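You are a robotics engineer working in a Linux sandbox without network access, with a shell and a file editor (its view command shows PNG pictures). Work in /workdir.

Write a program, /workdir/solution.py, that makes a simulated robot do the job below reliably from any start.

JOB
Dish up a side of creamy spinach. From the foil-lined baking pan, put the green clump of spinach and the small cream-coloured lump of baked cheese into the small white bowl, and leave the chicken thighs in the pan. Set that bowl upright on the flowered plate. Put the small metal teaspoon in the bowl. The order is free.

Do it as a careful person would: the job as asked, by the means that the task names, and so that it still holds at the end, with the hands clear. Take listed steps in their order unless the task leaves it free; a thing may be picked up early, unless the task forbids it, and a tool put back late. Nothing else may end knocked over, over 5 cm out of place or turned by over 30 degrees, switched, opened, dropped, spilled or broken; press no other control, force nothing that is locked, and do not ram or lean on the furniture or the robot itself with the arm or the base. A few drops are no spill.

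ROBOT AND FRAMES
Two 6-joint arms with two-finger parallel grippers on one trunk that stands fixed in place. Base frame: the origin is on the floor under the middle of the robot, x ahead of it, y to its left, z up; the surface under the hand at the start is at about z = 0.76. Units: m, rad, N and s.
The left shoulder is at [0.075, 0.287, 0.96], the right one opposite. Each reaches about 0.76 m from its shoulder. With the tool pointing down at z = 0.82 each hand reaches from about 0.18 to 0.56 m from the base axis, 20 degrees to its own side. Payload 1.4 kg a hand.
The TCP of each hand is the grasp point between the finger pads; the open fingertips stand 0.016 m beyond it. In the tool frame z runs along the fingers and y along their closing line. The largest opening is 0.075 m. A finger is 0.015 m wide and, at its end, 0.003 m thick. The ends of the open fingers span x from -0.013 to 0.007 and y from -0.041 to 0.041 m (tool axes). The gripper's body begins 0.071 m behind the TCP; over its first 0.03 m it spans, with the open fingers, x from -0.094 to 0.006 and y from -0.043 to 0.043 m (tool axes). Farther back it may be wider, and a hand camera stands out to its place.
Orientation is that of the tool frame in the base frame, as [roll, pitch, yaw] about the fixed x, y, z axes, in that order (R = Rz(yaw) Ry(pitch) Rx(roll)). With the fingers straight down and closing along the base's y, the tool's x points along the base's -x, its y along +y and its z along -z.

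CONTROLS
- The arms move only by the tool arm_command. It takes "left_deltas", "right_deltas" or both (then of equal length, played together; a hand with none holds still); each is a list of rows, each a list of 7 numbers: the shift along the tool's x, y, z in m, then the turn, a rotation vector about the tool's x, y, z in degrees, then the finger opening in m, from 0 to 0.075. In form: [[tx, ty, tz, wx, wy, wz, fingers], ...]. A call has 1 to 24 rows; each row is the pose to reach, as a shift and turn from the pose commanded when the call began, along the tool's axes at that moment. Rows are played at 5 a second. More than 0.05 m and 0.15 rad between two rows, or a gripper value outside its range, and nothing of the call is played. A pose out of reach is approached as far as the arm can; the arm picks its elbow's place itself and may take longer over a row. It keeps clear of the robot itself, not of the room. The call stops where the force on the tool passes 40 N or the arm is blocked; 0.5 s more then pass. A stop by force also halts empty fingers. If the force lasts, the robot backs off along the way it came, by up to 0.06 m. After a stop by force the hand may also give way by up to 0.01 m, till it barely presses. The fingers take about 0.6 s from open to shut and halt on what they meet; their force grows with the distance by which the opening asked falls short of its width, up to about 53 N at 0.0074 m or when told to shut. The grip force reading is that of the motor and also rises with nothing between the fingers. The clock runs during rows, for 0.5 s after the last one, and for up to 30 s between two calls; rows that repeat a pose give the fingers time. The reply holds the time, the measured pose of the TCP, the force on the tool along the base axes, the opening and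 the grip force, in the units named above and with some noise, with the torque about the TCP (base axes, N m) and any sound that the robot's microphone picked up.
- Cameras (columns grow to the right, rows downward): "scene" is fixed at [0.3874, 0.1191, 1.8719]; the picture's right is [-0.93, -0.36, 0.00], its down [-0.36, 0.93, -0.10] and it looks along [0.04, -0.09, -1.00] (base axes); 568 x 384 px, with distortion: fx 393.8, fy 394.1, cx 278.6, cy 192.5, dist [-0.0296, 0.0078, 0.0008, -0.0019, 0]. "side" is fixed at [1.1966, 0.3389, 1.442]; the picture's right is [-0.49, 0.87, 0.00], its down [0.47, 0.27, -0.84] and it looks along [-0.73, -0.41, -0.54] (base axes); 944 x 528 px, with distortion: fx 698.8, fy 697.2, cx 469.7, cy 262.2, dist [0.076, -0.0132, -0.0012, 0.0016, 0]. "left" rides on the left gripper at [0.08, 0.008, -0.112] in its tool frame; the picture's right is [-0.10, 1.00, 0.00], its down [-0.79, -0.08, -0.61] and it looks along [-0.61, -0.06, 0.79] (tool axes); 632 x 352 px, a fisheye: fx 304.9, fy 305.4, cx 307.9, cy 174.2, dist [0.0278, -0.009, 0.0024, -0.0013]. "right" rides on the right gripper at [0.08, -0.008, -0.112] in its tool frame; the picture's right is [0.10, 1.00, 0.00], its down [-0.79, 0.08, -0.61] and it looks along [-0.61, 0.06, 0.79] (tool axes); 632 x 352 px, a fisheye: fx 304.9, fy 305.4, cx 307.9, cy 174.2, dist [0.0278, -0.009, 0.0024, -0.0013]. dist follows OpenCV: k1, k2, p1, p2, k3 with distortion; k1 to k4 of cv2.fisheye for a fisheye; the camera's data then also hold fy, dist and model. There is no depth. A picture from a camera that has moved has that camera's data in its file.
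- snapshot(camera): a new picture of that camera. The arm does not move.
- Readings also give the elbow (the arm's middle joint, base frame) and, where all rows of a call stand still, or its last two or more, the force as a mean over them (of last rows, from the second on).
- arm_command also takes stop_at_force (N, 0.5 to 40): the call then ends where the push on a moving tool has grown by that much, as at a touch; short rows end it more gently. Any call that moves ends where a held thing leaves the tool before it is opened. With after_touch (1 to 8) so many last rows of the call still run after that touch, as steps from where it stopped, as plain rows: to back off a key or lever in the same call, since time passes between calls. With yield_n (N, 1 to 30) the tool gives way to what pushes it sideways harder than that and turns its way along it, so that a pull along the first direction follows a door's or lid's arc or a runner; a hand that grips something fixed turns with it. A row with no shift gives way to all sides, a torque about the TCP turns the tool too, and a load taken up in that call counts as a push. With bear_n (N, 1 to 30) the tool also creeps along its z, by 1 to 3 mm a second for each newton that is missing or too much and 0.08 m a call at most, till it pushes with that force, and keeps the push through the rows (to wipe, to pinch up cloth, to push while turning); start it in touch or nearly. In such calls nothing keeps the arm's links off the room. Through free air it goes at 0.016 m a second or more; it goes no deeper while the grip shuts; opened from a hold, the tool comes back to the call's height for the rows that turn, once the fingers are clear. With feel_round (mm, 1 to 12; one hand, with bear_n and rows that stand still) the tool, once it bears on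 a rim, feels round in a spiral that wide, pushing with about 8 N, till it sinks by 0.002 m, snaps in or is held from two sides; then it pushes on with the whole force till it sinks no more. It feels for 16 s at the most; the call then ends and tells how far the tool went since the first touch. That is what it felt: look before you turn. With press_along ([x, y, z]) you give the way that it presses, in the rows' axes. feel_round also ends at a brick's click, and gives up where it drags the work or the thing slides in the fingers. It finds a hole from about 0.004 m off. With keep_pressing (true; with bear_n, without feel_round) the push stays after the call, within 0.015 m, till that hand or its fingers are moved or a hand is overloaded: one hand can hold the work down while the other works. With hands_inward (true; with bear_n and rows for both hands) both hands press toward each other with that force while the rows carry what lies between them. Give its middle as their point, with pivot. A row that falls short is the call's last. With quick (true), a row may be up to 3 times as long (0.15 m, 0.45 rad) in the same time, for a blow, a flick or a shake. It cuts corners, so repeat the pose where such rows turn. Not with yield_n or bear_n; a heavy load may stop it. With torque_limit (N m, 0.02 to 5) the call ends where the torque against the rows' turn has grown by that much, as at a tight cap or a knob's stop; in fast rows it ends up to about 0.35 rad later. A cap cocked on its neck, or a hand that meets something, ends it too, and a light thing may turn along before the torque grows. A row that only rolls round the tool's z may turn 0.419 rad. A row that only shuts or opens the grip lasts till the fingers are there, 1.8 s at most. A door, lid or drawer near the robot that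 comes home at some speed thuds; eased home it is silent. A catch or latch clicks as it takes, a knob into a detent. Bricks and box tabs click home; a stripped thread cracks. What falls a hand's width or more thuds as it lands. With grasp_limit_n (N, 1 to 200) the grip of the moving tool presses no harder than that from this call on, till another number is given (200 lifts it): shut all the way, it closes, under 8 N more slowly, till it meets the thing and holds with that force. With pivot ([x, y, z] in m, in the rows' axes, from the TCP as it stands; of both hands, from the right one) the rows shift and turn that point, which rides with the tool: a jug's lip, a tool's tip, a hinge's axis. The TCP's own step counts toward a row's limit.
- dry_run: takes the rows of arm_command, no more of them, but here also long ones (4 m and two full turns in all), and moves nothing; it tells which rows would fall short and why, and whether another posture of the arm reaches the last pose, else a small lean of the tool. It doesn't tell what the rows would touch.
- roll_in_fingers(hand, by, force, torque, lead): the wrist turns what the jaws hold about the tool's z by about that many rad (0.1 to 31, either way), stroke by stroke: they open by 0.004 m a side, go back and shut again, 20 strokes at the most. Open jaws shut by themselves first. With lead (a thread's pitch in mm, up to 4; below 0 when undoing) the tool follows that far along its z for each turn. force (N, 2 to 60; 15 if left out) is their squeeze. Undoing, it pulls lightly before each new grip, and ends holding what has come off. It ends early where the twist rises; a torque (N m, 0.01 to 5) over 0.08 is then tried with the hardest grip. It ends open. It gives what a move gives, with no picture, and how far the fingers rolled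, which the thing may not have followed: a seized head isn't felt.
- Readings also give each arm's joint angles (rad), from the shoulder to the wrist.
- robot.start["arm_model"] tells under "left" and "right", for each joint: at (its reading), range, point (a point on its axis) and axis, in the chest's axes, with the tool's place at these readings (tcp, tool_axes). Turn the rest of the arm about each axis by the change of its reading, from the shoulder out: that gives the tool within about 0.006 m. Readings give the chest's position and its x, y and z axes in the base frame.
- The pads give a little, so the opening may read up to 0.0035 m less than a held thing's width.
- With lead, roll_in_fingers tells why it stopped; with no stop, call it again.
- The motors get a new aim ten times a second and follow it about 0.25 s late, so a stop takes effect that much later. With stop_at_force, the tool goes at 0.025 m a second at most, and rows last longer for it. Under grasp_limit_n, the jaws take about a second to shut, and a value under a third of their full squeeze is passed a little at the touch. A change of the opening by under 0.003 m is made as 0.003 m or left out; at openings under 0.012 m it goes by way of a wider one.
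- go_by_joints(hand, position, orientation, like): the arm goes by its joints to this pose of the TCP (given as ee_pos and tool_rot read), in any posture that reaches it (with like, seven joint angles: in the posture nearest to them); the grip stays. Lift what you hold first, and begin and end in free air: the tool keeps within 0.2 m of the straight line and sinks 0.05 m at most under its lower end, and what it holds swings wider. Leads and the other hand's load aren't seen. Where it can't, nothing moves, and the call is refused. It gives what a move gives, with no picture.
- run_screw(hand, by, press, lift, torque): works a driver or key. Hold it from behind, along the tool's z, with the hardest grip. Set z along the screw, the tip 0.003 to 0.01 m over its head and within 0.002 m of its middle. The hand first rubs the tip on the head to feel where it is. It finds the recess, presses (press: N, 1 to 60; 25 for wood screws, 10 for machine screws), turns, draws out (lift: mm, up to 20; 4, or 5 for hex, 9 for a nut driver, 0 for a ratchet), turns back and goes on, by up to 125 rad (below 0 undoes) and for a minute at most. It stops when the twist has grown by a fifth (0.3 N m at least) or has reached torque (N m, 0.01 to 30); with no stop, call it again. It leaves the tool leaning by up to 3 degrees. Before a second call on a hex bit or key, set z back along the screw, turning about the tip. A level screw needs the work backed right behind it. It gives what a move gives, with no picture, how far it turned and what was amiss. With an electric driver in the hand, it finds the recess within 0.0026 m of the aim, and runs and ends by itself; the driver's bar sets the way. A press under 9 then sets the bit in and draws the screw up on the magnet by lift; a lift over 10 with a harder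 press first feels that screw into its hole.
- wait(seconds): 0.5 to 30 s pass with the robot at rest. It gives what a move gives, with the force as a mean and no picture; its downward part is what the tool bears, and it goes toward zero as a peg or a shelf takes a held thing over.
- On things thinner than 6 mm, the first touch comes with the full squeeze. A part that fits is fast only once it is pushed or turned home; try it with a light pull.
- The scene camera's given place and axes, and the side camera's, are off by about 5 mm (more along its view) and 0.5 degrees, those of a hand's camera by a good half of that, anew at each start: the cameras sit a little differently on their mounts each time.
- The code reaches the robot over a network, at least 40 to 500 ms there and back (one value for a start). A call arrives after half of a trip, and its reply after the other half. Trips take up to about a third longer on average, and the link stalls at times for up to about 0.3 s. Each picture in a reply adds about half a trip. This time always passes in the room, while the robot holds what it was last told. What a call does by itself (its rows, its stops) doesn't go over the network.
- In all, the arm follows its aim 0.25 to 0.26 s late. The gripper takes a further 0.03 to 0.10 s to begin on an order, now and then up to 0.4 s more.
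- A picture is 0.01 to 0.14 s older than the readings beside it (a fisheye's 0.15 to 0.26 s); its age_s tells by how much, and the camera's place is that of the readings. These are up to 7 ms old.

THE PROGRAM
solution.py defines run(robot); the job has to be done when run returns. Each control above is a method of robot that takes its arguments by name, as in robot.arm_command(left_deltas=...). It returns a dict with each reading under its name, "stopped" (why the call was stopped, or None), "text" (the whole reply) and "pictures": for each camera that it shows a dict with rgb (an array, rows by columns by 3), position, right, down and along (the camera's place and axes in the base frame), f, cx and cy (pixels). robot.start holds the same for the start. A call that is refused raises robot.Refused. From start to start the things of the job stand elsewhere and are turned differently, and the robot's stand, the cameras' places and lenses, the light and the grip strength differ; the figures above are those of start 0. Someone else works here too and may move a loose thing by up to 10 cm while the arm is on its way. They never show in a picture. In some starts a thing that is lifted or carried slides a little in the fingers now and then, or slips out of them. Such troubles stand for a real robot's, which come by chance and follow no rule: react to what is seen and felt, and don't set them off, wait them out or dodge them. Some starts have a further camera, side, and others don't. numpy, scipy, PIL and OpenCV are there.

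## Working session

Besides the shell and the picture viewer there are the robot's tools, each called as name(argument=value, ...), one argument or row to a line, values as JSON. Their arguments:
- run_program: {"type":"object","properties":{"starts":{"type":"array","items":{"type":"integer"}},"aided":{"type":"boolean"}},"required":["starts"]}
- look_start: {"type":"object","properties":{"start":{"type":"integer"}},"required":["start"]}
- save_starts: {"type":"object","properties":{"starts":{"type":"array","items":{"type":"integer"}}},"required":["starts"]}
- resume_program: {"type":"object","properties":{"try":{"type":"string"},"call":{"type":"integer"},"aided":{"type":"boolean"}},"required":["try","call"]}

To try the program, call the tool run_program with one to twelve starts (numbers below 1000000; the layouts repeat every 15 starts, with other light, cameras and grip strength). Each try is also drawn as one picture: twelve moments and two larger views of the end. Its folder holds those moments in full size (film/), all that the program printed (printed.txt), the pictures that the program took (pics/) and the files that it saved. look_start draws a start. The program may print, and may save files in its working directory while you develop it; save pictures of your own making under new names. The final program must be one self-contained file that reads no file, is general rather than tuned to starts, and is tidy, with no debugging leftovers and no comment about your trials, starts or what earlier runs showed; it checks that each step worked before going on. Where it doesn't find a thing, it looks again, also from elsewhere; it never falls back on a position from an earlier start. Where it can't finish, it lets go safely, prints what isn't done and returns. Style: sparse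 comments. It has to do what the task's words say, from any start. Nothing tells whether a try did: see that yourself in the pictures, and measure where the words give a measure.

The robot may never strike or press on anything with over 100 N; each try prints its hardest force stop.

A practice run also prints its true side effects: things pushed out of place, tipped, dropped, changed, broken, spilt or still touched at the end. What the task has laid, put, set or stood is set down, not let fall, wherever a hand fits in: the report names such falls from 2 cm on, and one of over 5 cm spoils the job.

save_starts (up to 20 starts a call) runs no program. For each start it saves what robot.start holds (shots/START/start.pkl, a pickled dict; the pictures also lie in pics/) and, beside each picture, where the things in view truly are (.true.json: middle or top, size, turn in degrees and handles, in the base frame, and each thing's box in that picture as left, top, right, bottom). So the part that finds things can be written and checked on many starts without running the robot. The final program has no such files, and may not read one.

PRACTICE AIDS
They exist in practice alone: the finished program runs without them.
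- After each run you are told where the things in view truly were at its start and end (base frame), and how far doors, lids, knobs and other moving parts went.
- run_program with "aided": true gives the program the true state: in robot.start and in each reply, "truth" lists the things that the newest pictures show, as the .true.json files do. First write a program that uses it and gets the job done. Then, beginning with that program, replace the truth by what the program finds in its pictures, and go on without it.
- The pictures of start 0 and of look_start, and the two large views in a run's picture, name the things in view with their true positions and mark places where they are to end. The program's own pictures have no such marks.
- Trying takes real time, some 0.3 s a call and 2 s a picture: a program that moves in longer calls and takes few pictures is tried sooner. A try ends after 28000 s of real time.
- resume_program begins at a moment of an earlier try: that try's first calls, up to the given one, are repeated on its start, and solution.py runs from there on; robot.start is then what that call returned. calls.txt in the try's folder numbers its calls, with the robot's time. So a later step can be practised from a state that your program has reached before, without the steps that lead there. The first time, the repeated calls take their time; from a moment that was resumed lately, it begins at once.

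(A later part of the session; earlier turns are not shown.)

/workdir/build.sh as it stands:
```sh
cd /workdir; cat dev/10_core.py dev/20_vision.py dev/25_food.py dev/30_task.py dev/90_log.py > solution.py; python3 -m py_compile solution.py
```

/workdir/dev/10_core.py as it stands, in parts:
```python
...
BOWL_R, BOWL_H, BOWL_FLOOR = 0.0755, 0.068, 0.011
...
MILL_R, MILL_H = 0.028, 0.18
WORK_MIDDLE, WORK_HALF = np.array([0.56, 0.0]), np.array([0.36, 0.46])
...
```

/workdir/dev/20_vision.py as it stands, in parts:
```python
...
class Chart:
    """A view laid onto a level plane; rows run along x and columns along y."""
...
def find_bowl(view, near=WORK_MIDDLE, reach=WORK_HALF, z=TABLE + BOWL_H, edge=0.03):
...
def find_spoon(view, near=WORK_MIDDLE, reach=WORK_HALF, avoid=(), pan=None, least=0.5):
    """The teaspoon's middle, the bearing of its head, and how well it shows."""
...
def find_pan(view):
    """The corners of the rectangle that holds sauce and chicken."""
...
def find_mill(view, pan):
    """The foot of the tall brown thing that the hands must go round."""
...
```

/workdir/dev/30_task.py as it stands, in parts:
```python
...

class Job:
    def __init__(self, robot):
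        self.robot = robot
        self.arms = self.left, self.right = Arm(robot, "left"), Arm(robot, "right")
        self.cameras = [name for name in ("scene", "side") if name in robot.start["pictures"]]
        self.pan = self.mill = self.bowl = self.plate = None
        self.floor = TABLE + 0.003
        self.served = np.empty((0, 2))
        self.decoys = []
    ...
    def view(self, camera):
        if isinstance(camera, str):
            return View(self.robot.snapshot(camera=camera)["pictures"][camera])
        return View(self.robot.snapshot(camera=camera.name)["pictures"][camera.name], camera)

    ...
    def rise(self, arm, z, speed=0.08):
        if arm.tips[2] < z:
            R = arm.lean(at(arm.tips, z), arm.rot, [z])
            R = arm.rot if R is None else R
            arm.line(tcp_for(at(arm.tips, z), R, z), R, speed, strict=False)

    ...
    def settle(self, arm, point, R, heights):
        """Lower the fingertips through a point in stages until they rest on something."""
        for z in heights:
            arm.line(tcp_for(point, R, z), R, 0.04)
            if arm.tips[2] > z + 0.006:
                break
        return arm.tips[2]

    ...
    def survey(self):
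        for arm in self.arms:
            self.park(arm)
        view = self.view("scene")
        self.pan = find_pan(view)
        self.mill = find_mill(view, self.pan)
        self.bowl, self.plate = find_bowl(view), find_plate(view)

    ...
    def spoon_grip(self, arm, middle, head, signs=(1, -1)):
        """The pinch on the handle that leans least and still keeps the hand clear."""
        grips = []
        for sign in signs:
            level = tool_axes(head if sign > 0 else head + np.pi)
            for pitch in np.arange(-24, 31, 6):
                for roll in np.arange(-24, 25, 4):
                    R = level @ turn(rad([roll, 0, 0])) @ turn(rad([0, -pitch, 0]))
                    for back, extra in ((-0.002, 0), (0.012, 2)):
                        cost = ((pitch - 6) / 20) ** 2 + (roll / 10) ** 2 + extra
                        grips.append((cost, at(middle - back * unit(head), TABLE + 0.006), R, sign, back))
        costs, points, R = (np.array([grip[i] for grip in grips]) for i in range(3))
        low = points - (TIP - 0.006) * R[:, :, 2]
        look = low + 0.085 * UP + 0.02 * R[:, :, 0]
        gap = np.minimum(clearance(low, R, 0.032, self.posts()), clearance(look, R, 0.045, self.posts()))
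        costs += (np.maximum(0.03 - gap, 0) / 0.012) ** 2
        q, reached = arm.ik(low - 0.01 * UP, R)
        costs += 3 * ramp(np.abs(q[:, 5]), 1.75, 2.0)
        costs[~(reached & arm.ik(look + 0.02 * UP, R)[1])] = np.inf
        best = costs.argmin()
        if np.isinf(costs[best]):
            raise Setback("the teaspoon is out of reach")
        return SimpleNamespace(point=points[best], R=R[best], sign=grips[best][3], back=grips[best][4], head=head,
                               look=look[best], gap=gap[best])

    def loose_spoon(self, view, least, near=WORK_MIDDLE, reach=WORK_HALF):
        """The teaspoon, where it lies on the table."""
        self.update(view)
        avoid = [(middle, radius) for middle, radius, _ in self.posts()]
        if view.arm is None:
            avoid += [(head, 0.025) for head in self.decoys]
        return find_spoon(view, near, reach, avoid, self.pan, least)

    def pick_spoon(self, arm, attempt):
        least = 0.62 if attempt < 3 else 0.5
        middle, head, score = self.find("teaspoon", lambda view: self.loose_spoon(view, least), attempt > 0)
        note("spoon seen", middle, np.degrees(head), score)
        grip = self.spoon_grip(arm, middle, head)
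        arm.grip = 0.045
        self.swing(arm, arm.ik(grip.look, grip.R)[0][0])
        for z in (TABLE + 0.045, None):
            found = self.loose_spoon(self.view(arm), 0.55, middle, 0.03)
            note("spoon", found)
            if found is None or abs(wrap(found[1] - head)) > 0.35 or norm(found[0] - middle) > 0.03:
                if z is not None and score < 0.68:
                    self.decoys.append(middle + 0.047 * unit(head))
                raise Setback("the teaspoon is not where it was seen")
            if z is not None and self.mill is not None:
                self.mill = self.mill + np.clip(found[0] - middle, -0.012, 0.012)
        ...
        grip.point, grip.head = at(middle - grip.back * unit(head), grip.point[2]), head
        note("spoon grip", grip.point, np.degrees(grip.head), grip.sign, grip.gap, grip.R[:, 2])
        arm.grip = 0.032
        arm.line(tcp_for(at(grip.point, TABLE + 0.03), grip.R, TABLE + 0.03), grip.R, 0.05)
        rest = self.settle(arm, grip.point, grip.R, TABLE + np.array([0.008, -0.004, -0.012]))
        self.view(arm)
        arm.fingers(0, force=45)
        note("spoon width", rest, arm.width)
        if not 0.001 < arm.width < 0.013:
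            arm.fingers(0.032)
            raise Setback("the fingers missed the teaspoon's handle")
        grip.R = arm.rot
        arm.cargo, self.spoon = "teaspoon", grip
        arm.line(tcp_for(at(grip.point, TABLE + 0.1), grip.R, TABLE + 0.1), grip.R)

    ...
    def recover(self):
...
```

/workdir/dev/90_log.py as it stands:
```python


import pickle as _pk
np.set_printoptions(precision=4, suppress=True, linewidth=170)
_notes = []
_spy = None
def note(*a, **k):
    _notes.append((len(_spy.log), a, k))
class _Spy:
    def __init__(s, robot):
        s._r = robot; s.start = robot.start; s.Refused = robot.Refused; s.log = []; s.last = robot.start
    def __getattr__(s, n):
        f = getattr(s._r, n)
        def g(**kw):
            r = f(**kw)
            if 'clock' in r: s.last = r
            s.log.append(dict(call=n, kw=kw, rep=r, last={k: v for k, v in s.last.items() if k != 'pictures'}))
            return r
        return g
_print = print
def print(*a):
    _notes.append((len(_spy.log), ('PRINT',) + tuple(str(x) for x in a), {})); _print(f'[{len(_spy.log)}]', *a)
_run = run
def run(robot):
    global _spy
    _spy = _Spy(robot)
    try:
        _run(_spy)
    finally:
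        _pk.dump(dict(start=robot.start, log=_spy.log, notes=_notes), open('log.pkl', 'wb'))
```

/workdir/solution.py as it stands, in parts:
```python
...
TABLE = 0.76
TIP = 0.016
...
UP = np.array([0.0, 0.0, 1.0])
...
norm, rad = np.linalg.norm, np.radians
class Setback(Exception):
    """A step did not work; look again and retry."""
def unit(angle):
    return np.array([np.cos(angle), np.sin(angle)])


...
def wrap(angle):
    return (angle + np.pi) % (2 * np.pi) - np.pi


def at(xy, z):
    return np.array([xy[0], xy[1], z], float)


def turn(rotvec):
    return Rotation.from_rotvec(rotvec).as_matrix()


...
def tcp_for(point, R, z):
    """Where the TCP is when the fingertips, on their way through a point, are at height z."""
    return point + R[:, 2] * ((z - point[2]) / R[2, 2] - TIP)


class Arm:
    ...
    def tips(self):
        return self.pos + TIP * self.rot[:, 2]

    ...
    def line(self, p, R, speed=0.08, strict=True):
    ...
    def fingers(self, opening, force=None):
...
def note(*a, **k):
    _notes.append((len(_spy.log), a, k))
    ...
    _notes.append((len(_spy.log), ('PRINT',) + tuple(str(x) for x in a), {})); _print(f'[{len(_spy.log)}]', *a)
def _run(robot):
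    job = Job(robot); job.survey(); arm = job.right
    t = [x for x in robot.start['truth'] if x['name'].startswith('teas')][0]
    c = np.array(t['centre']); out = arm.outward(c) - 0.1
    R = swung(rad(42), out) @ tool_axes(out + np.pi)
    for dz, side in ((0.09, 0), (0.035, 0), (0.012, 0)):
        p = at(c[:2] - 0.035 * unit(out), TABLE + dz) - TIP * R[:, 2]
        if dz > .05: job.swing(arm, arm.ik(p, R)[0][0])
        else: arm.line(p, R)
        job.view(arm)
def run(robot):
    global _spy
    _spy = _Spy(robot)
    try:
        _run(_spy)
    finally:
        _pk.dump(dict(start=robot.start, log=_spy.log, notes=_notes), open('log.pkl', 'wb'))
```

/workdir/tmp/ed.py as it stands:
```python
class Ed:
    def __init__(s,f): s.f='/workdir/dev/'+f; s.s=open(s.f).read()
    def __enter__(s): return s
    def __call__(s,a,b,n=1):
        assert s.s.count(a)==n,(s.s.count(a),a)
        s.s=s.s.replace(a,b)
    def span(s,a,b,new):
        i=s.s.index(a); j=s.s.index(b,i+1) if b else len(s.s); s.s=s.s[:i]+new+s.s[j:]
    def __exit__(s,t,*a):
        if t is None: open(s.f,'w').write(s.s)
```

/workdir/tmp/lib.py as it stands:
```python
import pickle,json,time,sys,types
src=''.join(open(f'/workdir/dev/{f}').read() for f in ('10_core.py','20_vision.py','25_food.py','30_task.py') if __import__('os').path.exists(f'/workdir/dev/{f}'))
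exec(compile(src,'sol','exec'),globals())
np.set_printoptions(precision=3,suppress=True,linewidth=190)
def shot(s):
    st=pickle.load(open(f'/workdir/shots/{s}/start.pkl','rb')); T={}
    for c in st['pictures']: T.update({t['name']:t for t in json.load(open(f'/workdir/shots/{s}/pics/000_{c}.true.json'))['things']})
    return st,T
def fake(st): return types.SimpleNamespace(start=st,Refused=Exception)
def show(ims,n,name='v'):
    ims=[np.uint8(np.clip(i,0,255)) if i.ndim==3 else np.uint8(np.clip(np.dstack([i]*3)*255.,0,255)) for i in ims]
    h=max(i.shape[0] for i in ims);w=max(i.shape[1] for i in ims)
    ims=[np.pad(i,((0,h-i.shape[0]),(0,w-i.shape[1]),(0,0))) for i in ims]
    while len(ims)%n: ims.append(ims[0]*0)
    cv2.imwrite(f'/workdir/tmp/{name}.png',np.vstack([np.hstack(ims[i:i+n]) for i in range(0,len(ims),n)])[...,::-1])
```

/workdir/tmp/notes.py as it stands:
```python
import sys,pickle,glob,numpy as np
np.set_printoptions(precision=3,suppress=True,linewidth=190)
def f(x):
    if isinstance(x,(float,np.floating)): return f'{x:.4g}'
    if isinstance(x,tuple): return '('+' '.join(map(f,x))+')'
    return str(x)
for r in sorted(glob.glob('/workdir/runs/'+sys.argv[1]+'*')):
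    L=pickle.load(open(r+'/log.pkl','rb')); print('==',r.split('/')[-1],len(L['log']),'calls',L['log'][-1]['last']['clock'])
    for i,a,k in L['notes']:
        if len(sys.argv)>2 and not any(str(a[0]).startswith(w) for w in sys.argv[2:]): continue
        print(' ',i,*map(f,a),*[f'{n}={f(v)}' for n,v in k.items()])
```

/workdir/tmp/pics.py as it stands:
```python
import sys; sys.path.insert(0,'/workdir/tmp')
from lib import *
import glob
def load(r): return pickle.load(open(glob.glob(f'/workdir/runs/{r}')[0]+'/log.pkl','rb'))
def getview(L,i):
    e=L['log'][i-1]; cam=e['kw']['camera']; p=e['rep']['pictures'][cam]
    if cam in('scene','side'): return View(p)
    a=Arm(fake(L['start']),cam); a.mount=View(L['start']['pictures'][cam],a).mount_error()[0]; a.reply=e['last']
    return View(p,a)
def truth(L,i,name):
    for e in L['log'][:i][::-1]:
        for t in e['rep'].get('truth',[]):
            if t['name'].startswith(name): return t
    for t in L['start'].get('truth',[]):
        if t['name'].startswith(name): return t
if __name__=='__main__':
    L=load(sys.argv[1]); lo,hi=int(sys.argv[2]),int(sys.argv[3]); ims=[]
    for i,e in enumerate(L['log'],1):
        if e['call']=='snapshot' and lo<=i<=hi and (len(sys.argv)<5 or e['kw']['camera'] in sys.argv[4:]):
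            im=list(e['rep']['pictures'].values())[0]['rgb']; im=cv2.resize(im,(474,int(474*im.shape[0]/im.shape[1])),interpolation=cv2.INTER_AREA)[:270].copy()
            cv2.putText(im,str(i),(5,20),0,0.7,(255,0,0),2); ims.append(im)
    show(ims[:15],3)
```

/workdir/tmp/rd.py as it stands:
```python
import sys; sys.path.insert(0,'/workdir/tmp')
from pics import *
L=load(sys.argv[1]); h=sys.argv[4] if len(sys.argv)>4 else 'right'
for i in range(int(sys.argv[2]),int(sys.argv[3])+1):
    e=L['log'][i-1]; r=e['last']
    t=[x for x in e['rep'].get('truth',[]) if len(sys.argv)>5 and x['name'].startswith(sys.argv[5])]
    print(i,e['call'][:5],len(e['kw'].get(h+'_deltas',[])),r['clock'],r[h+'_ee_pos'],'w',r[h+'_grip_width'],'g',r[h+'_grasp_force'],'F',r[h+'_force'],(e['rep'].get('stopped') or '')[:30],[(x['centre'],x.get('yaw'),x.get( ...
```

View /workdir/tmp/v.png

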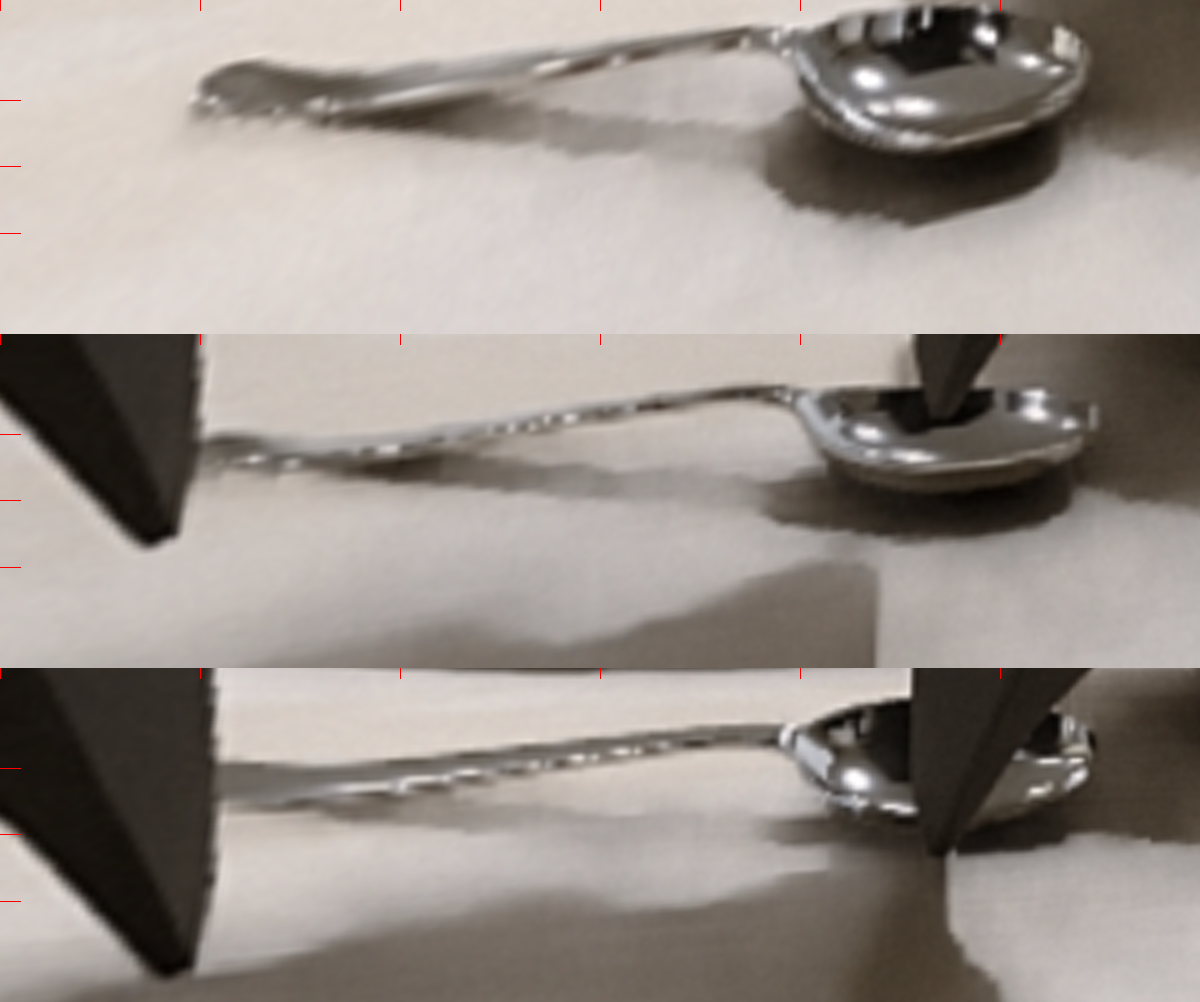

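```bash
cd /workdir; cat > tmp/p2.py <<'EOF'
import sys; sys.path.insert(0,'tmp')
from ed import Ed
with Ed('30_task.py') as r:
    r("for back, extra in ((-0.002, 0), (0.012, 2)):", "for back, extra in ((BACK, 0), (BACK + 0.01, 2)):")
    r("class Job:", "BACK, FORCE, PRESS = -0.004, 25, 1\n\n\nclass Job:")
    r.span("        for z in (TABLE + 0.045, None):", "        if not 0.001 < arm.width", '''        for z, opening in ((TABLE + 0.05, 0.045), (TABLE + 0.024, 0.034), (None, 0.03)):
            found = self.loose_spoon(self.view(arm), 0.55 if z else 0.4, middle, 0.03)
            note("spoon", found)
            if found is None or abs(wrap(found[1] - head)) > 0.35 or norm(found[0] - middle) > 0.03:
                if opening > 0.04 and z and score < 0.68:
                    self.decoys.append(middle + 0.047 * unit(head))
                raise Setback("the teaspoon is not where it was seen")
            if z == TABLE + 0.05:
                self.mill = None if self.mill is None else self.mill + np.clip(found[0] - middle, -0.012, 0.012)
                grip = self.spoon_grip(arm, *found[:2], [grip.sign])
            middle, head, _ = found
            grip.R = turn(UP * wrap(head - grip.head)) @ grip.R
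            grip.point, grip.head = at(middle - grip.back * unit(head), grip.point[2]), head
            arm.grip = opening
            if z:
                arm.line(tcp_for(at(grip.point, z), grip.R, z), grip.R, 0.06)
        note("spoon grip", grip.point, np.degrees(grip.head), grip.sign, grip.gap, grip.R[:, 2])
        rest = self.settle(arm, grip.point, grip.R, TABLE + np.array([0.008, -0.004, -0.012]))
        self.view(arm)
        if PRESS:
            arm.grip = 0.016
            arm.line(tcp_for(grip.point, grip.R, rest) - 0.014 * UP, grip.R, 0.03)
        arm.fingers(0, force=FORCE)
        note("spoon width", rest, arm.tips[2], arm.width)
''')
with Ed('30_task.py') as r:
    r("grips.append((cost, at(middle - back * unit(head), TABLE + 0.006), R, sign, back))", "grips.append((cost, at(middle - back * unit(head), TABLE + 0.008), R, sign, back))")
    r("low = points - (TIP - 0.006) * R[:, :, 2]", "low = points - (TIP - 0.008) * R[:, :, 2]")
EOF
python3 tmp/p2.py; cat > tmp/spoontest.py <<'EOF'
s=open('/workdir/solution.py').read()
s=s.replace("_run = run\n", '''def _run(robot):
    global BACK, FORCE, PRESS
    job = Job(robot); job.survey(); arm = job.right
    def tr():
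        for e in robot.log[::-1]:
            for x in e['rep'].get('truth', []):
                if x['name'].startswith('teas'): return np.array(x['centre']), x['yaw'], x['tilt']
    for BACK, FORCE, PRESS in VARIANTS:
        try:
            job.pick_spoon(arm, 0)
            w = arm.width; a = tr(); p, R = arm.pos, arm.rot
            arm.line(p + [-0.03, 0.02, 0.02], R); arm.line(p, R); job.view(arm); b = tr()
            note('RES', BACK, FORCE, PRESS, 'ok', w, arm.width, a[2], b[2], 'along', (a[0] - arm.tips)[:2] @ unit(job.spoon.head), 'dz', b[0][2] - arm.tips[2])
            job.settle(arm, job.spoon.point, job.spoon.R, TABLE + np.array([0.02, 0.002]))
            arm.fingers(0.03); job.rise(arm, TABLE + 0.1)
        except Setback as e:
            note('RES', BACK, FORCE, PRESS, str(e)[:70]); job.recover()
VARIANTS = %s
''' % __import__('sys').argv[1])
open('/workdir/solution.py','w').write(s)
EOF
sh build.sh; python3 tmp/spoontest.py "[(-.004,25,1),(-.004,25,0),(-.004,45,1),(.002,25,1),(-.004,12,1)]"
```

```text
(no output)
```

run_program(
  starts=[7,11,1,8],
  aided=true,
)

```text
start 7: the program ran to its end; ended at 198 s after 121 calls; force stops 0; side effects: none; picture: runs/012_start7/film.png
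truly, at the start (base frame, m): lump of baked cheese with spinach middle [0.541, 0.147, 0.769]; small bowl middle [0.44, -0.1, 0.794], turned 90.0 degrees; spinach clump middle [0.606, 0.21, 0.772]; flowered plate middle [0.769, -0.17, 0.771], turned -175.0 degrees; teaspoon middle [0.428, -0.229, 0.767], turned 157.0 degrees; salt shaker middle [0.37, -0.4, 0.804], turned 90.0 degrees; pepper mill middle [0.46, -0.395, 0.85], turned 90.0 degrees; baked chicken thigh middle [0.55, 0.245, 0.776]; lid middle [0.41, 0.46, 0.821], turned 94.0 degrees; food box middle [0.41, 0.46, 0.791], turned 94.0 degrees; baked chicken thigh middle [0.632, 0.121, 0.776]
truly, at the end (base frame, m): lump of baked cheese with spinach middle [0.541, 0.147, 0.769]; small bowl middle [0.44, -0.1, 0.794], turned 90.0 degrees; spinach clump middle [0.606, 0.21, 0.772]; flowered plate middle [0.769, -0.17, 0.771], turned -175.0 degrees; teaspoon middle [0.416, -0.221, 0.767], turned 156.0 degrees; pepper mill middle [0.46, -0.395, 0.85], turned 90.0 degrees; salt shaker middle [0.37, -0.4, 0.804], turned 90.0 degrees; lid middle [0.41, 0.46, 0.821], turned 94.0 degrees; food box middle [0.41, 0.46, 0.791], turned 94.0 degrees; tumbler middle [0.59, -0.42, 0.806], turned 90.0 degrees; water jug middle [0.415, 0.665, 0.865], turned -100.0 degrees; tumbler middle [0.705, -0.41, 0.806], turned 90.0 degrees; dinner plate middle [0.48, -0.6, 0.779], turned 90.0 degrees; dinner plate middle [0.48, -0.6, 0.772], turned 90.0 degrees; baked chicken thigh middle [0.632, 0.121, 0.776]; baked chicken thigh middle [0.55, 0.245, 0.776]

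start 11: the program ran to its end; ended at 198 s after 117 calls; force stops 0; side effects: none; picture: runs/012_start11/film.png
truly, at the start (base frame, m): lump of baked cheese with spinach middle [0.541, 0.197, 0.769]; small bowl middle [0.383, -0.085, 0.794], turned 178.0 degrees; spinach clump middle [0.606, 0.26, 0.772]; flowered plate middle [0.738, -0.113, 0.771], turned 2.0 degrees; teaspoon middle [0.446, -0.268, 0.767], turned -9.0 degrees; salt shaker middle [0.37, -0.35, 0.804], turned 90.0 degrees; pepper mill middle [0.46, -0.345, 0.85], turned 90.0 degrees; baked chicken thigh middle [0.55, 0.295, 0.776]; tumbler middle [0.59, -0.37, 0.806], turned 90.0 degrees
truly, at the end (base frame, m): lump of baked cheese with spinach middle [0.541, 0.197, 0.769]; small bowl middle [0.383, -0.085, 0.794], turned 178.0 degrees; spinach clump middle [0.606, 0.26, 0.772]; flowered plate middle [0.738, -0.113, 0.771], turned 2.0 degrees; teaspoon middle [0.413, -0.27, 0.767], turned -11.0 degrees; pepper mill middle [0.46, -0.345, 0.85], turned 90.0 degrees; salt shaker middle [0.37, -0.35, 0.804], turned 90.0 degrees; tumbler middle [0.59, -0.37, 0.806], turned 90.0 degrees; lid middle [0.41, 0.51, 0.821], turned 94.0 degrees; food box middle [0.41, 0.51, 0.791], turned 94.0 degrees; dinner plate middle [0.48, -0.55, 0.779], turned 90.0 degrees; dinner plate middle [0.48, -0.55, 0.772], turned 90.0 degrees; tumbler middle [0.705, -0.36, 0.806], turned 90.0 degrees; water jug middle [0.415, 0.715, 0.865], turned -100.0 degrees; baked chicken thigh middle [0.55, 0.295, 0.776]

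start 1: the program ran to its end; ended at 16 s after 10 calls; force stops 0; side effects: none; picture: runs/012_start1/film.png
truly, at the start (base frame, m): lump of baked cheese with spinach middle [0.491, 0.197, 0.769]; small bowl middle [0.348, -0.139, 0.794], turned 90.0 degrees; spinach clump middle [0.556, 0.259, 0.772]; flowered plate middle [0.619, -0.103, 0.771], turned 90.0 degrees; teaspoon middle [0.39, -0.259, 0.767], turned -9.0 degrees; pepper mill middle [0.41, -0.345, 0.85], turned 90.0 degrees; salt shaker middle [0.32, -0.35, 0.804], turned 90.0 degrees; tumbler middle [0.54, -0.37, 0.806], turned 90.0 degrees; baked chicken thigh middle [0.5, 0.295, 0.776]; baked chicken thigh middle [0.582, 0.171, 0.776]; foil-lined baking pan middle [0.598, 0.202, 0.788], turned -10.0 degrees
truly, at the end (base frame, m): lump of baked cheese with spinach middle [0.491, 0.197, 0.769]; small bowl middle [0.348, -0.139, 0.794], turned 90.0 degrees; spinach clump middle [0.556, 0.259, 0.772]; flowered plate middle [0.619, -0.103, 0.771], turned 90.0 degrees; teaspoon middle [0.39, -0.259, 0.767], turned -9.0 degrees; lid middle [0.36, 0.51, 0.821], turned 94.0 degrees; salt shaker middle [0.32, -0.35, 0.804], turned 90.0 degrees; pepper mill middle [0.41, -0.345, 0.85], turned 90.0 degrees; food box middle [0.36, 0.51, 0.791], turned 94.0 degrees; dinner plate middle [0.43, -0.55, 0.779], turned 90.0 degrees; dinner plate middle [0.43, -0.55, 0.772], turned 90.0 degrees; water jug middle [0.365, 0.715, 0.865], turned -100.0 degrees; tumbler middle [0.54, -0.37, 0.806], turned 90.0 degrees; baked chicken thigh middle [0.5, 0.295, 0.776]; trivet middle [0.555, 0.685, 0.769], turned 90.0 degrees; tumbler middle [0.655, -0.36, 0.806], turned 90.0 degrees

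start 8: the program ran to its end; ended at 142 s after 82 calls; force stops 1, the hardest at 40 N; side effects: teaspoon was dropped, not set down; teaspoon was let fall 11 cm into its place; picture: runs/012_start8/film.png
truly, at the start (base frame, m): lump of baked cheese with spinach middle [0.541, 0.247, 0.769]; small bowl middle [0.44, -0.014, 0.794], turned -97.0 degrees; spinach clump middle [0.606, 0.309, 0.772]; flowered plate middle [0.669, -0.053, 0.771], turned 90.0 degrees; teaspoon middle [0.38, -0.192, 0.767], turned -43.0 degrees; salt shaker middle [0.37, -0.3, 0.804], turned 90.0 degrees; pepper mill middle [0.46, -0.295, 0.85], turned 90.0 degrees
truly, at the end (base frame, m): lump of baked cheese with spinach middle [0.541, 0.247, 0.769]; small bowl middle [0.44, -0.014, 0.794], turned -97.0 degrees; spinach clump middle [0.606, 0.309, 0.772]; flowered plate middle [0.669, -0.053, 0.771], turned 90.0 degrees; teaspoon middle [0.362, -0.173, 0.768], turned 18.0 degrees; baked chicken thigh middle [0.632, 0.221, 0.776]; foil-lined baking pan middle [0.648, 0.251, 0.788], turned -10.0 degrees; lid middle [0.41, 0.56, 0.821], turned 94.0 degrees; baked chicken thigh middle [0.55, 0.345, 0.776]; food box middle [0.41, 0.56, 0.791], turned 94.0 degrees; baked chicken thigh middle [0.75, 0.196, 0.776]; baked chicken thigh middle [0.697, 0.309, 0.775]; water jug middle [0.415, 0.765, 0.865], turned -100.0 degrees; pepper mill middle [0.46, -0.295, 0.85], turned 90.0 degrees
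```

```bash
cd /workdir; python3 tmp/notes.py 012 RES "spoon w" "spoon grip"
```

```text
== 012_start1 10 calls 9.0
  6 RES -0.004 25 1 the teaspoon is out of reach
  7 RES -0.004 25 0 the teaspoon is out of reach
  8 RES -0.004 45 1 the teaspoon is out of reach
  9 RES 0.002 25 1 the teaspoon is out of reach
  10 RES -0.004 12 1 the teaspoon is out of reach
== 012_start11 117 calls 197.6
  12 spoon grip [ 0.435 -0.268  0.768] 354 -1 0.01344 [ 0.179 -0.29  -0.94 ]
  18 spoon width 0.7636 0.7601 0.0059
  19 RES -0.004 25 1 the right arm was stopped: stopped in row 4 (right hand): the held thi
  32 spoon grip [ 0.414 -0.269  0.768] 352 -1 0.01815 [ 0.376 -0.245 -0.894]
  38 spoon width 0.7602 0.7576 0.0062
  42 RES -0.004 25 0 ok 0.0062 0.0062 11 11 along 0.01531 dz 0.008851
  55 spoon grip [ 0.411 -0.267  0.768] 352 -1 0.01398 [ 0.368 -0.306 -0.878]
  62 spoon width 0.7612 0.7583 0.0059
  66 RES -0.004 45 1 ok 0.0059 0.0059 12 12 along 0.01299 dz 0.007713
  79 spoon grip [ 0.402 -0.265  0.768] 351 -1 0.01938 [ 0.254 -0.37  -0.894]
  85 spoon width 0.7645 0.7601 0.0062
  89 RES 0.002 25 1 ok 0.0062 0.0062 1 1 along 0.0198 dz 0.00596
  102 spoon grip [ 0.411 -0.266  0.768] -7 -1 0.0161 [ 0.373 -0.299 -0.878]
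  109 spoon width 0.7614 0.7581 0.0059
  113 RES -0.004 12 1 ok 0.0059 0.0059 13 14 along 0.003169 dz 0.007863
== 012_start7 121 calls 197.5
  12 spoon grip [ 0.42  -0.225  0.768] 158 1 0.01799 [ 0.052  0.129 -0.99 ]
  19 spoon width 0.7611 0.7598 0.0049
  23 RES -0.004 25 1 ok 0.0049 0.0049 13 13 along -0.008372 dz 0.006297
  36 spoon grip [ 0.418 -0.224  0.768] 158 1 0.01877 [ 0.052  0.129 -0.99 ]
  42 spoon width 0.7614 0.7597 0.0053
  46 RES -0.004 25 0 ok 0.0049 0.0049 13 13 along -0.006967 dz 0.006987
  59 spoon grip [ 0.413 -0.222  0.768] 158 1 0.0202 [ 0.052  0.129 -0.99 ]
  66 spoon width 0.7612 0.7594 0.0049
  70 RES -0.004 45 1 ok 0.0046 0.0046 14 13 along -0.0109 dz 0.007302
  83 spoon grip [ 0.425 -0.229  0.768] 161 1 0.02063 [ 0.045  0.132 -0.99 ]
  90 spoon width 0.7612 0.7596 0.0059
  94 RES 0.002 25 1 ok 0.0059 0.0059 22 22 along 0.006544 dz 0.00727
  107 spoon grip [ 0.407 -0.223  0.768] 160 1 0.0208 [ 0.146  0.094 -0.985]
  113 spoon width 0.7625 0.7603 0.0053
  117 RES -0.004 12 1 ok 0.0053 0.0053 22 22 along -0.008876 dz 0.006128
== 012_start8 82 calls 142.0
  12 spoon grip [ 0.384 -0.201  0.768] 318 -1 0.02433 [ 0.155 -0.139 -0.978]
  19 spoon width 0.7596 0.7593 0.0048
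  23 RES -0.004 25 1 ok 0.002 0.002 92 92 along -0.008379 dz 0.01248
  32 RES -0.004 25 0 the teaspoon is not where it was seen
  44 spoon grip [ 0.381 -0.191  0.768] 326 -1 0.03041 [ 0.172 -0.116 -0.978]
  51 spoon width 0.7601 0.7595 0.0047
  55 RES -0.004 45 1 ok 0.002 0.002 92 92 along -0.003356 dz 0.01187
  68 spoon grip [ 0.375 -0.182  0.768] 342 -1 0.02645 [ 0.198 -0.064 -0.978]
  74 RES 0.002 25 1 the right arm was stopped: stopped in row 1 (right hand): the force on
  80 RES -0.004 12 1 the teaspoon is not where it was seen
```

```bash
cd /workdir; python3 tmp/notes.py 012_start8 spoon | head -40; python3 tmp/notes.py 012_start1 "spoon seen" | head -3; python3 tmp/rd.py 012_start8 13 27 right teas | cut -c1-170; python3 tmp/rd.py 012_start8 68 82 right teas | cut -c1-190; python3 tmp/pics.py 012_start8 7 80 right
```

```text
== 012_start8 82 calls 142.0
  6 spoon seen [ 0.379 -0.19 ] 318 0.8027
  8 spoon ([ 0.377 -0.197] 5.568 0.7958)
  10 spoon ([ 0.377 -0.195] 5.585 0.8022)
  12 spoon ([ 0.381 -0.198] 5.55 0.7209)
  12 spoon grip [ 0.384 -0.201  0.768] 318 -1 0.02433 [ 0.155 -0.139 -0.978]
  19 spoon width 0.7596 0.7593 0.0048
  30 spoon seen [ 0.371 -0.178] 326 0.6981
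  32 spoon ([ 0.318 -0.194] 1.641 0.5708)
  38 spoon seen [ 0.372 -0.179] 325 0.7329
  40 spoon ([ 0.374 -0.187] 5.69 0.6498)
  42 spoon ([ 0.371 -0.185] 5.69 0.7121)
  44 spoon ([ 0.377 -0.189] 5.69 0.6255)
  44 spoon grip [ 0.381 -0.191  0.768] 326 -1 0.03041 [ 0.172 -0.116 -0.978]
  51 spoon width 0.7601 0.7595 0.0047
  62 spoon seen [ 0.381 -0.181] 337 0.7345
  64 spoon ([ 0.369 -0.182] 5.899 0.7276)
  66 spoon ([ 0.373 -0.183] 5.934 0.7461)
  68 spoon ([ 0.377 -0.183] 5.969 0.7283)
  68 spoon grip [ 0.375 -0.182  0.768] 342 -1 0.02645 [ 0.198 -0.064 -0.978]
  78 spoon seen [0.492 0.13 ] 352 0.6366
  80 spoon None
== 012_start1 10 calls 9.0
  6 spoon seen [ 0.958 -0.392] 271 0.6581
  7 spoon seen [ 0.958 -0.392] 271 0.6548
13 arm_c 4 22.4 [0.379, -0.1991, 0.7819] w 0.03 g 0.0 F [-1.4, -0.7, -0.9]  [([0.38, -0.192, 0.767], -43.0, 0)] []
14 arm_c 4 23.8 [0.3807, -0.1998, 0.7758] w 0.03 g 0.5 F [-3.8, -1.0, 2.2]  [([0.38, -0.192, 0.767], -43.0, 0)] []
15 arm_c 4 25.2 [0.3808, -0.1997, 0.7753] w 0.0302 g 0.6 F [-4.0, -2.4, 9.3]  [([0.38, -0.192, 0.767], -43.0, 0)] []
16 snaps 0 25.2 [0.3808, -0.1997, 0.7753] w 0.0302 g 0.6 F [-4.0, -2.4, 9.3]  [([0.38, -0.192, 0.767], -43.0, 0)] []
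17 arm_c 5 26.9 [0.3764, -0.2029, 0.7751] w 0.0164 g 0.9 F [0.5, 0.2, 11.4]  [([0.371, -0.202, 0.767], -35.0, 17)] []
18 arm_c 3 28.7 [0.3741, -0.2057, 0.775] w 0.0048 g 29.7 F [-1.8, -2.1, 12.3]  [([0.372, -0.201, 0.768], -39.0, 28)] []
19 arm_c 3 29.9 [0.3741, -0.2057, 0.775] w 0.0048 g 29.0 F [-1.2, -1.5, 11.7]  [([0.372, -0.201, 0.768], -39.0, 28)] []
20 arm_c 9 32.3 [0.3811, -0.1994, 0.8754] w 0.002 g 25.3 F [-4.6, -1.4, -1.4]  [([0.379, -0.192, 0.872], -35.0, 92)] []
21 arm_c 5 33.9 [0.3508, -0.179, 0.8956] w 0.002 g 24.9 F [0.3, 0.2, -1.2]  [([0.349, -0.172, 0.892], -35.0, 92)] []
22 arm_c 5 35.5 [0.3796, -0.1992, 0.8752] w 0.002 g 25.4 F [1.5, 0.4, 0.0]  [([0.377, -0.191, 0.872], -34.0, 92)] []
23 snaps 0 35.5 [0.3796, -0.1992, 0.8752] w 0.002 g 25.4 F [1.5, 0.4, 0.0]  [([0.377, -0.191, 0.872], -34.0, 92)] []
24 arm_c 12 38.6 [0.3784, -0.197, 0.7933] w 0.002 g 25.1 F [-1.3, -1.1, -0.5]  [([0.377, -0.191, 0.79], -35.0, 92)] []
25 arm_c 5 40.2 [0.3786, -0.1995, 0.7756] w 0.0021 g 25.0 F [0.0, 0.8, 0.2]  [([0.377, -0.192, 0.772], -34.0, 92)] []
26 arm_c 3 41.8 [0.3787, -0.1994, 0.7756] w 0.0302 g 0.1 F [0.2, 0.3, 0.0]  [([0.382, -0.186, 0.767], -32.0, 18)] []
27 arm_c 9 44.2 [0.3788, -0.1989, 0.8754] w 0.0302 g 0.1 F [-1.3, 0.3, -0.4]  [([0.382, -0.187, 0.767], -32.0, 18)] []
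68 snaps 0 119.0 [0.3671, -0.1819, 0.7986] w 0.0341 g 0.0 F [5.3, 1.8, -0.3]  [([0.383, -0.181, 0.767], -18.0, 18)] []
69 arm_c 4 120.7 [0.3708, -0.1807, 0.7823] w 0.03 g 0.0 F [-1.3, 0.1, -1.0]  [([0.383, -0.181, 0.767], -18.0, 18)] []
70 arm_c 4 122.1 [0.3709, -0.1808, 0.776] w 0.03 g 0.1 F [-2.6, -0.2, 4.1]  [([0.383, -0.181, 0.767], -18.0, 18)] []
71 arm_c 4 123.5 [0.3711, -0.1811, 0.7757] w 0.0302 g 0.6 F [-5.5, -2.5, 9.0]  [([0.383, -0.181, 0.767], -18.0, 18)] []
72 snaps 0 123.5 [0.3711, -0.1811, 0.7757] w 0.0302 g 0.6 F [-5.5, -2.5, 9.0]  [([0.383, -0.181, 0.767], -18.0, 18)] []
73 arm_c 5 125.2 [0.3685, -0.1851, 0.7753] w 0.0163 g 0.9 F [-1.7, -2.2, 12.1]  [([0.381, -0.187, 0.767], -12.0, 18)] []
74 arm_c 3 126.3 [0.3661, -0.1902, 0.7765] w 0.006 g 0.0 F [1.8, 0.5, 0.0] stopped in row 1 (right hand): [([0.381, -0.189, 0.77], -8.0, 88)] []
75 go_by 0 127.1 [0.367, -0.1904, 0.7764] w 0.006 g 0.1 F [2.7, 1.2, -0.3]  [([0.381, -0.189, 0.77], -7.0, 85)] []
76 arm_c 13 130.3 [0.3652, -0.1909, 0.8861] w 0.0022 g 28.0 F [-1.1, -0.4, -0.1]  [([0.378, -0.19, 0.88], -9.0, 92)] []
77 snaps 0 130.3 [0.3652, -0.1909, 0.8861] w 0.0022 g 28.0 F [-1.1, -0.4, -0.1]  [([0.378, -0.19, 0.88], -9.0, 92)] []
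78 snaps 0 130.3 [0.3652, -0.1909, 0.8861] w 0.0022 g 28.0 F [-1.1, -0.4, -0.1]  [([0.378, -0.19, 0.88], -9.0, 92)] []
79 arm_c 24 138.7 [0.4753, 0.1315, 0.846] w 0.0446 g 0.1 F [-4.4, -3.2, -0.5]  [([0.362, -0.173, 0.768], 18.0, 176)] ['heard: thud']
80 snaps 0 138.7 [0.4753, 0.1315, 0.846] w 0.0446 g 0.1 F [-4.4, -3.2, -0.5]  [([0.362, -0.173, 0.768], 18.0, 176)] []
81 arm_c 3 140.2 [0.4745, 0.1322, 0.8463] w 0.0446 g 0.1 F [0.5, -0.3, -0.7]  [([0.362, -0.173, 0.768], 18.0, 176)] []
82 arm_c 6 142.0 [0.4752, 0.1319, 0.8796] w 0.0446 g 0.0 F [0.4, -0.5, 0.1]  [([0.362, -0.173, 0.768], 18.0, 176)] []
```

View /workdir/tmp/v.png

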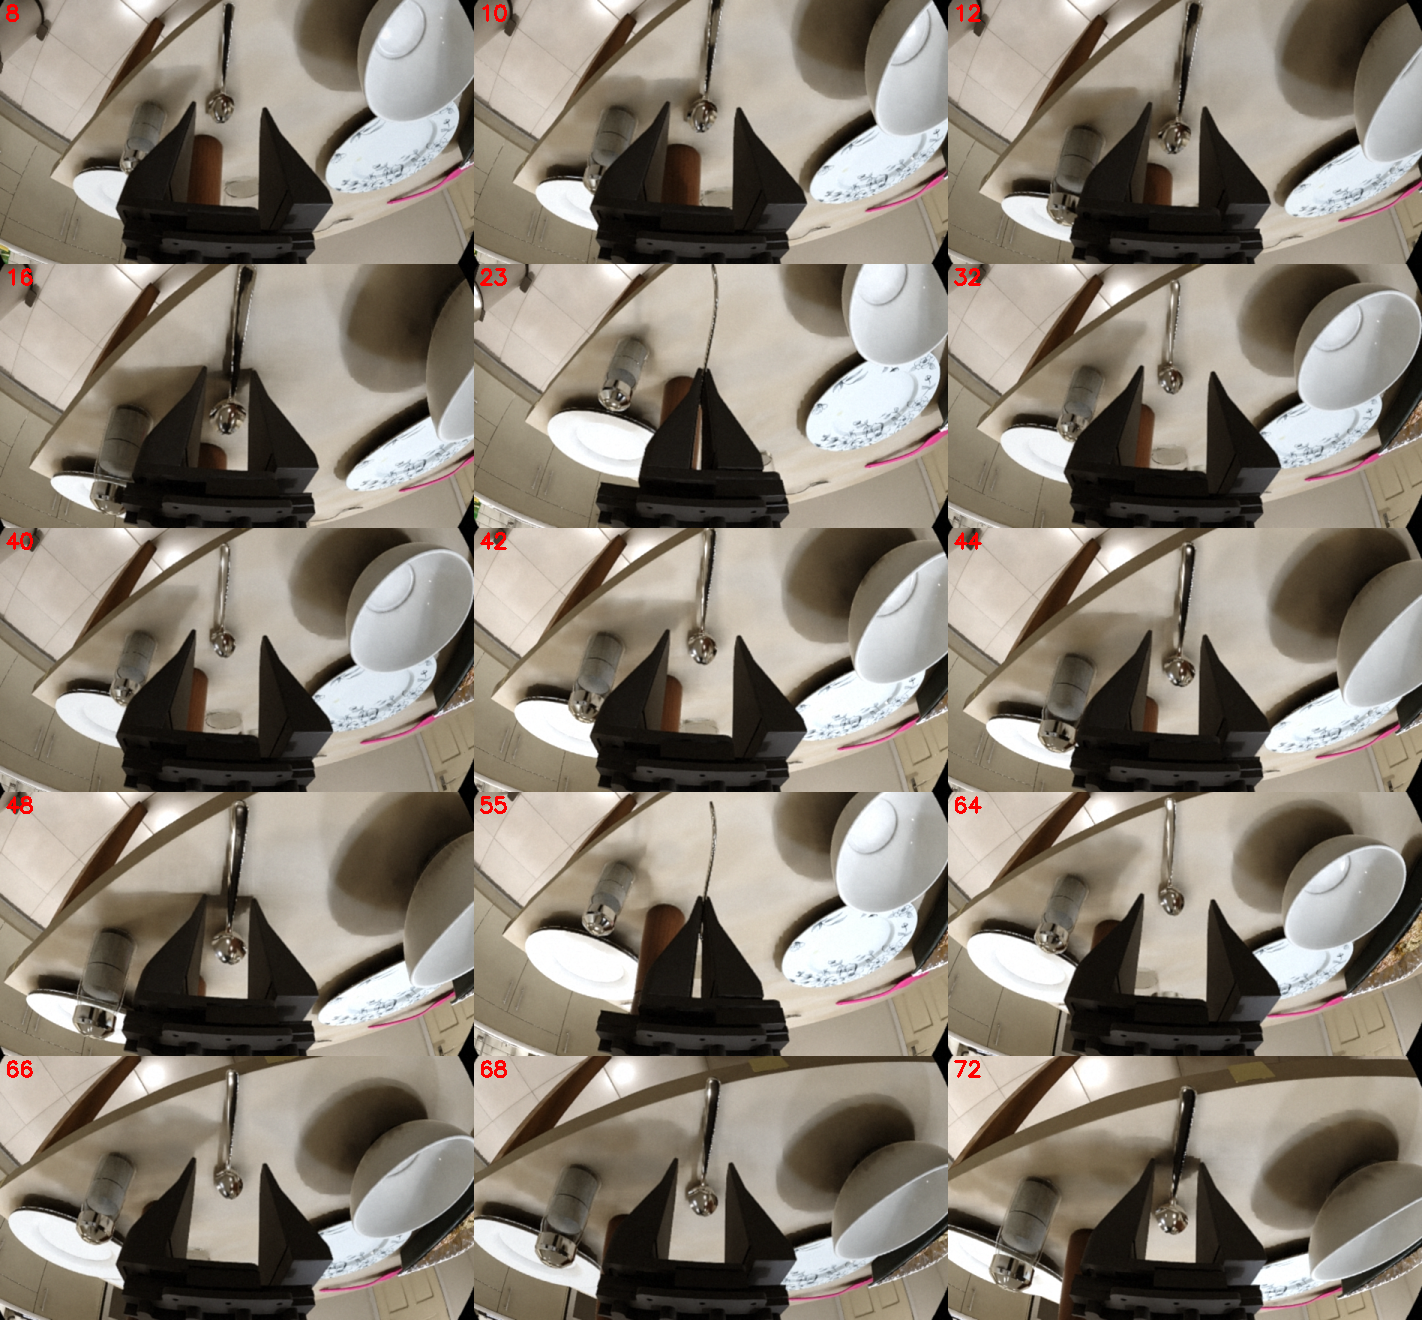

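```bash
cd /workdir; sh build.sh; cat > tmp/d1.py <<'EOF'
import sys; sys.path.insert(0,'/workdir/tmp')
from pics import *
ims=[]
for r,i in (('012_start1',6),('012_start8',78)):
    L=load(r); v=getview(L,i); pan=find_pan(getview(L,5)); mill=find_mill(v,pan); bowl=find_bowl(v)
    t=truth(L,i,'teas'); c=np.array(t['centre'][:2])
    print(r,mill,bowl,c,find_spoon(v,c,0.03,least=0),find_spoon(v,c,0.03,[(mill,MILL_R),(bowl,BOWL_R+.002)],pan,least=0),find_spoon(v,pan=pan,least=0))
    ch=Chart(v,WORK_MIDDLE,WORK_HALF+.09,TABLE+.007,.00125); im=np.uint8(ch.rgb).copy()
    cv2.polylines(im,[np.int32((pan-ch.origin)/ch.res)[:,::-1]],True,(255,0,0),1)
    ims.append(cv2.resize(im,None,fx=.85,fy=.85))
cv2.imwrite('tmp/v.png',np.hstack(ims)[...,::-1])
EOF
python3 tmp/d1.py
```

```text
012_start1 [ 0.416 -0.344] [ 0.348 -0.149  0.828] [ 0.39  -0.259] (array([ 0.391, -0.273]), np.float64(6.03883921190038), 0.6403365492485384) (array([ 0.391, -0.273]), np.float64(6.03883921190038), 0.6403365492485384) (array([ 0.958, -0.392]), np.float64(4.729842272904634), 0.6581394670079499)
012_start8 [ 0.464 -0.296] [ 0.438 -0.016  0.828] [ 0.378 -0.19 ] (array([ 0.435, -0.09 ]), np.float64(3.8048177693476384), 0.14652565939538667) (array([ 0.371, -0.112]), np.float64(0.12217304763960307), 0.09918081305417493) (array([0.492, 0.13 ]), np.float64(6.14355896702004), 0.636632702768856)
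```

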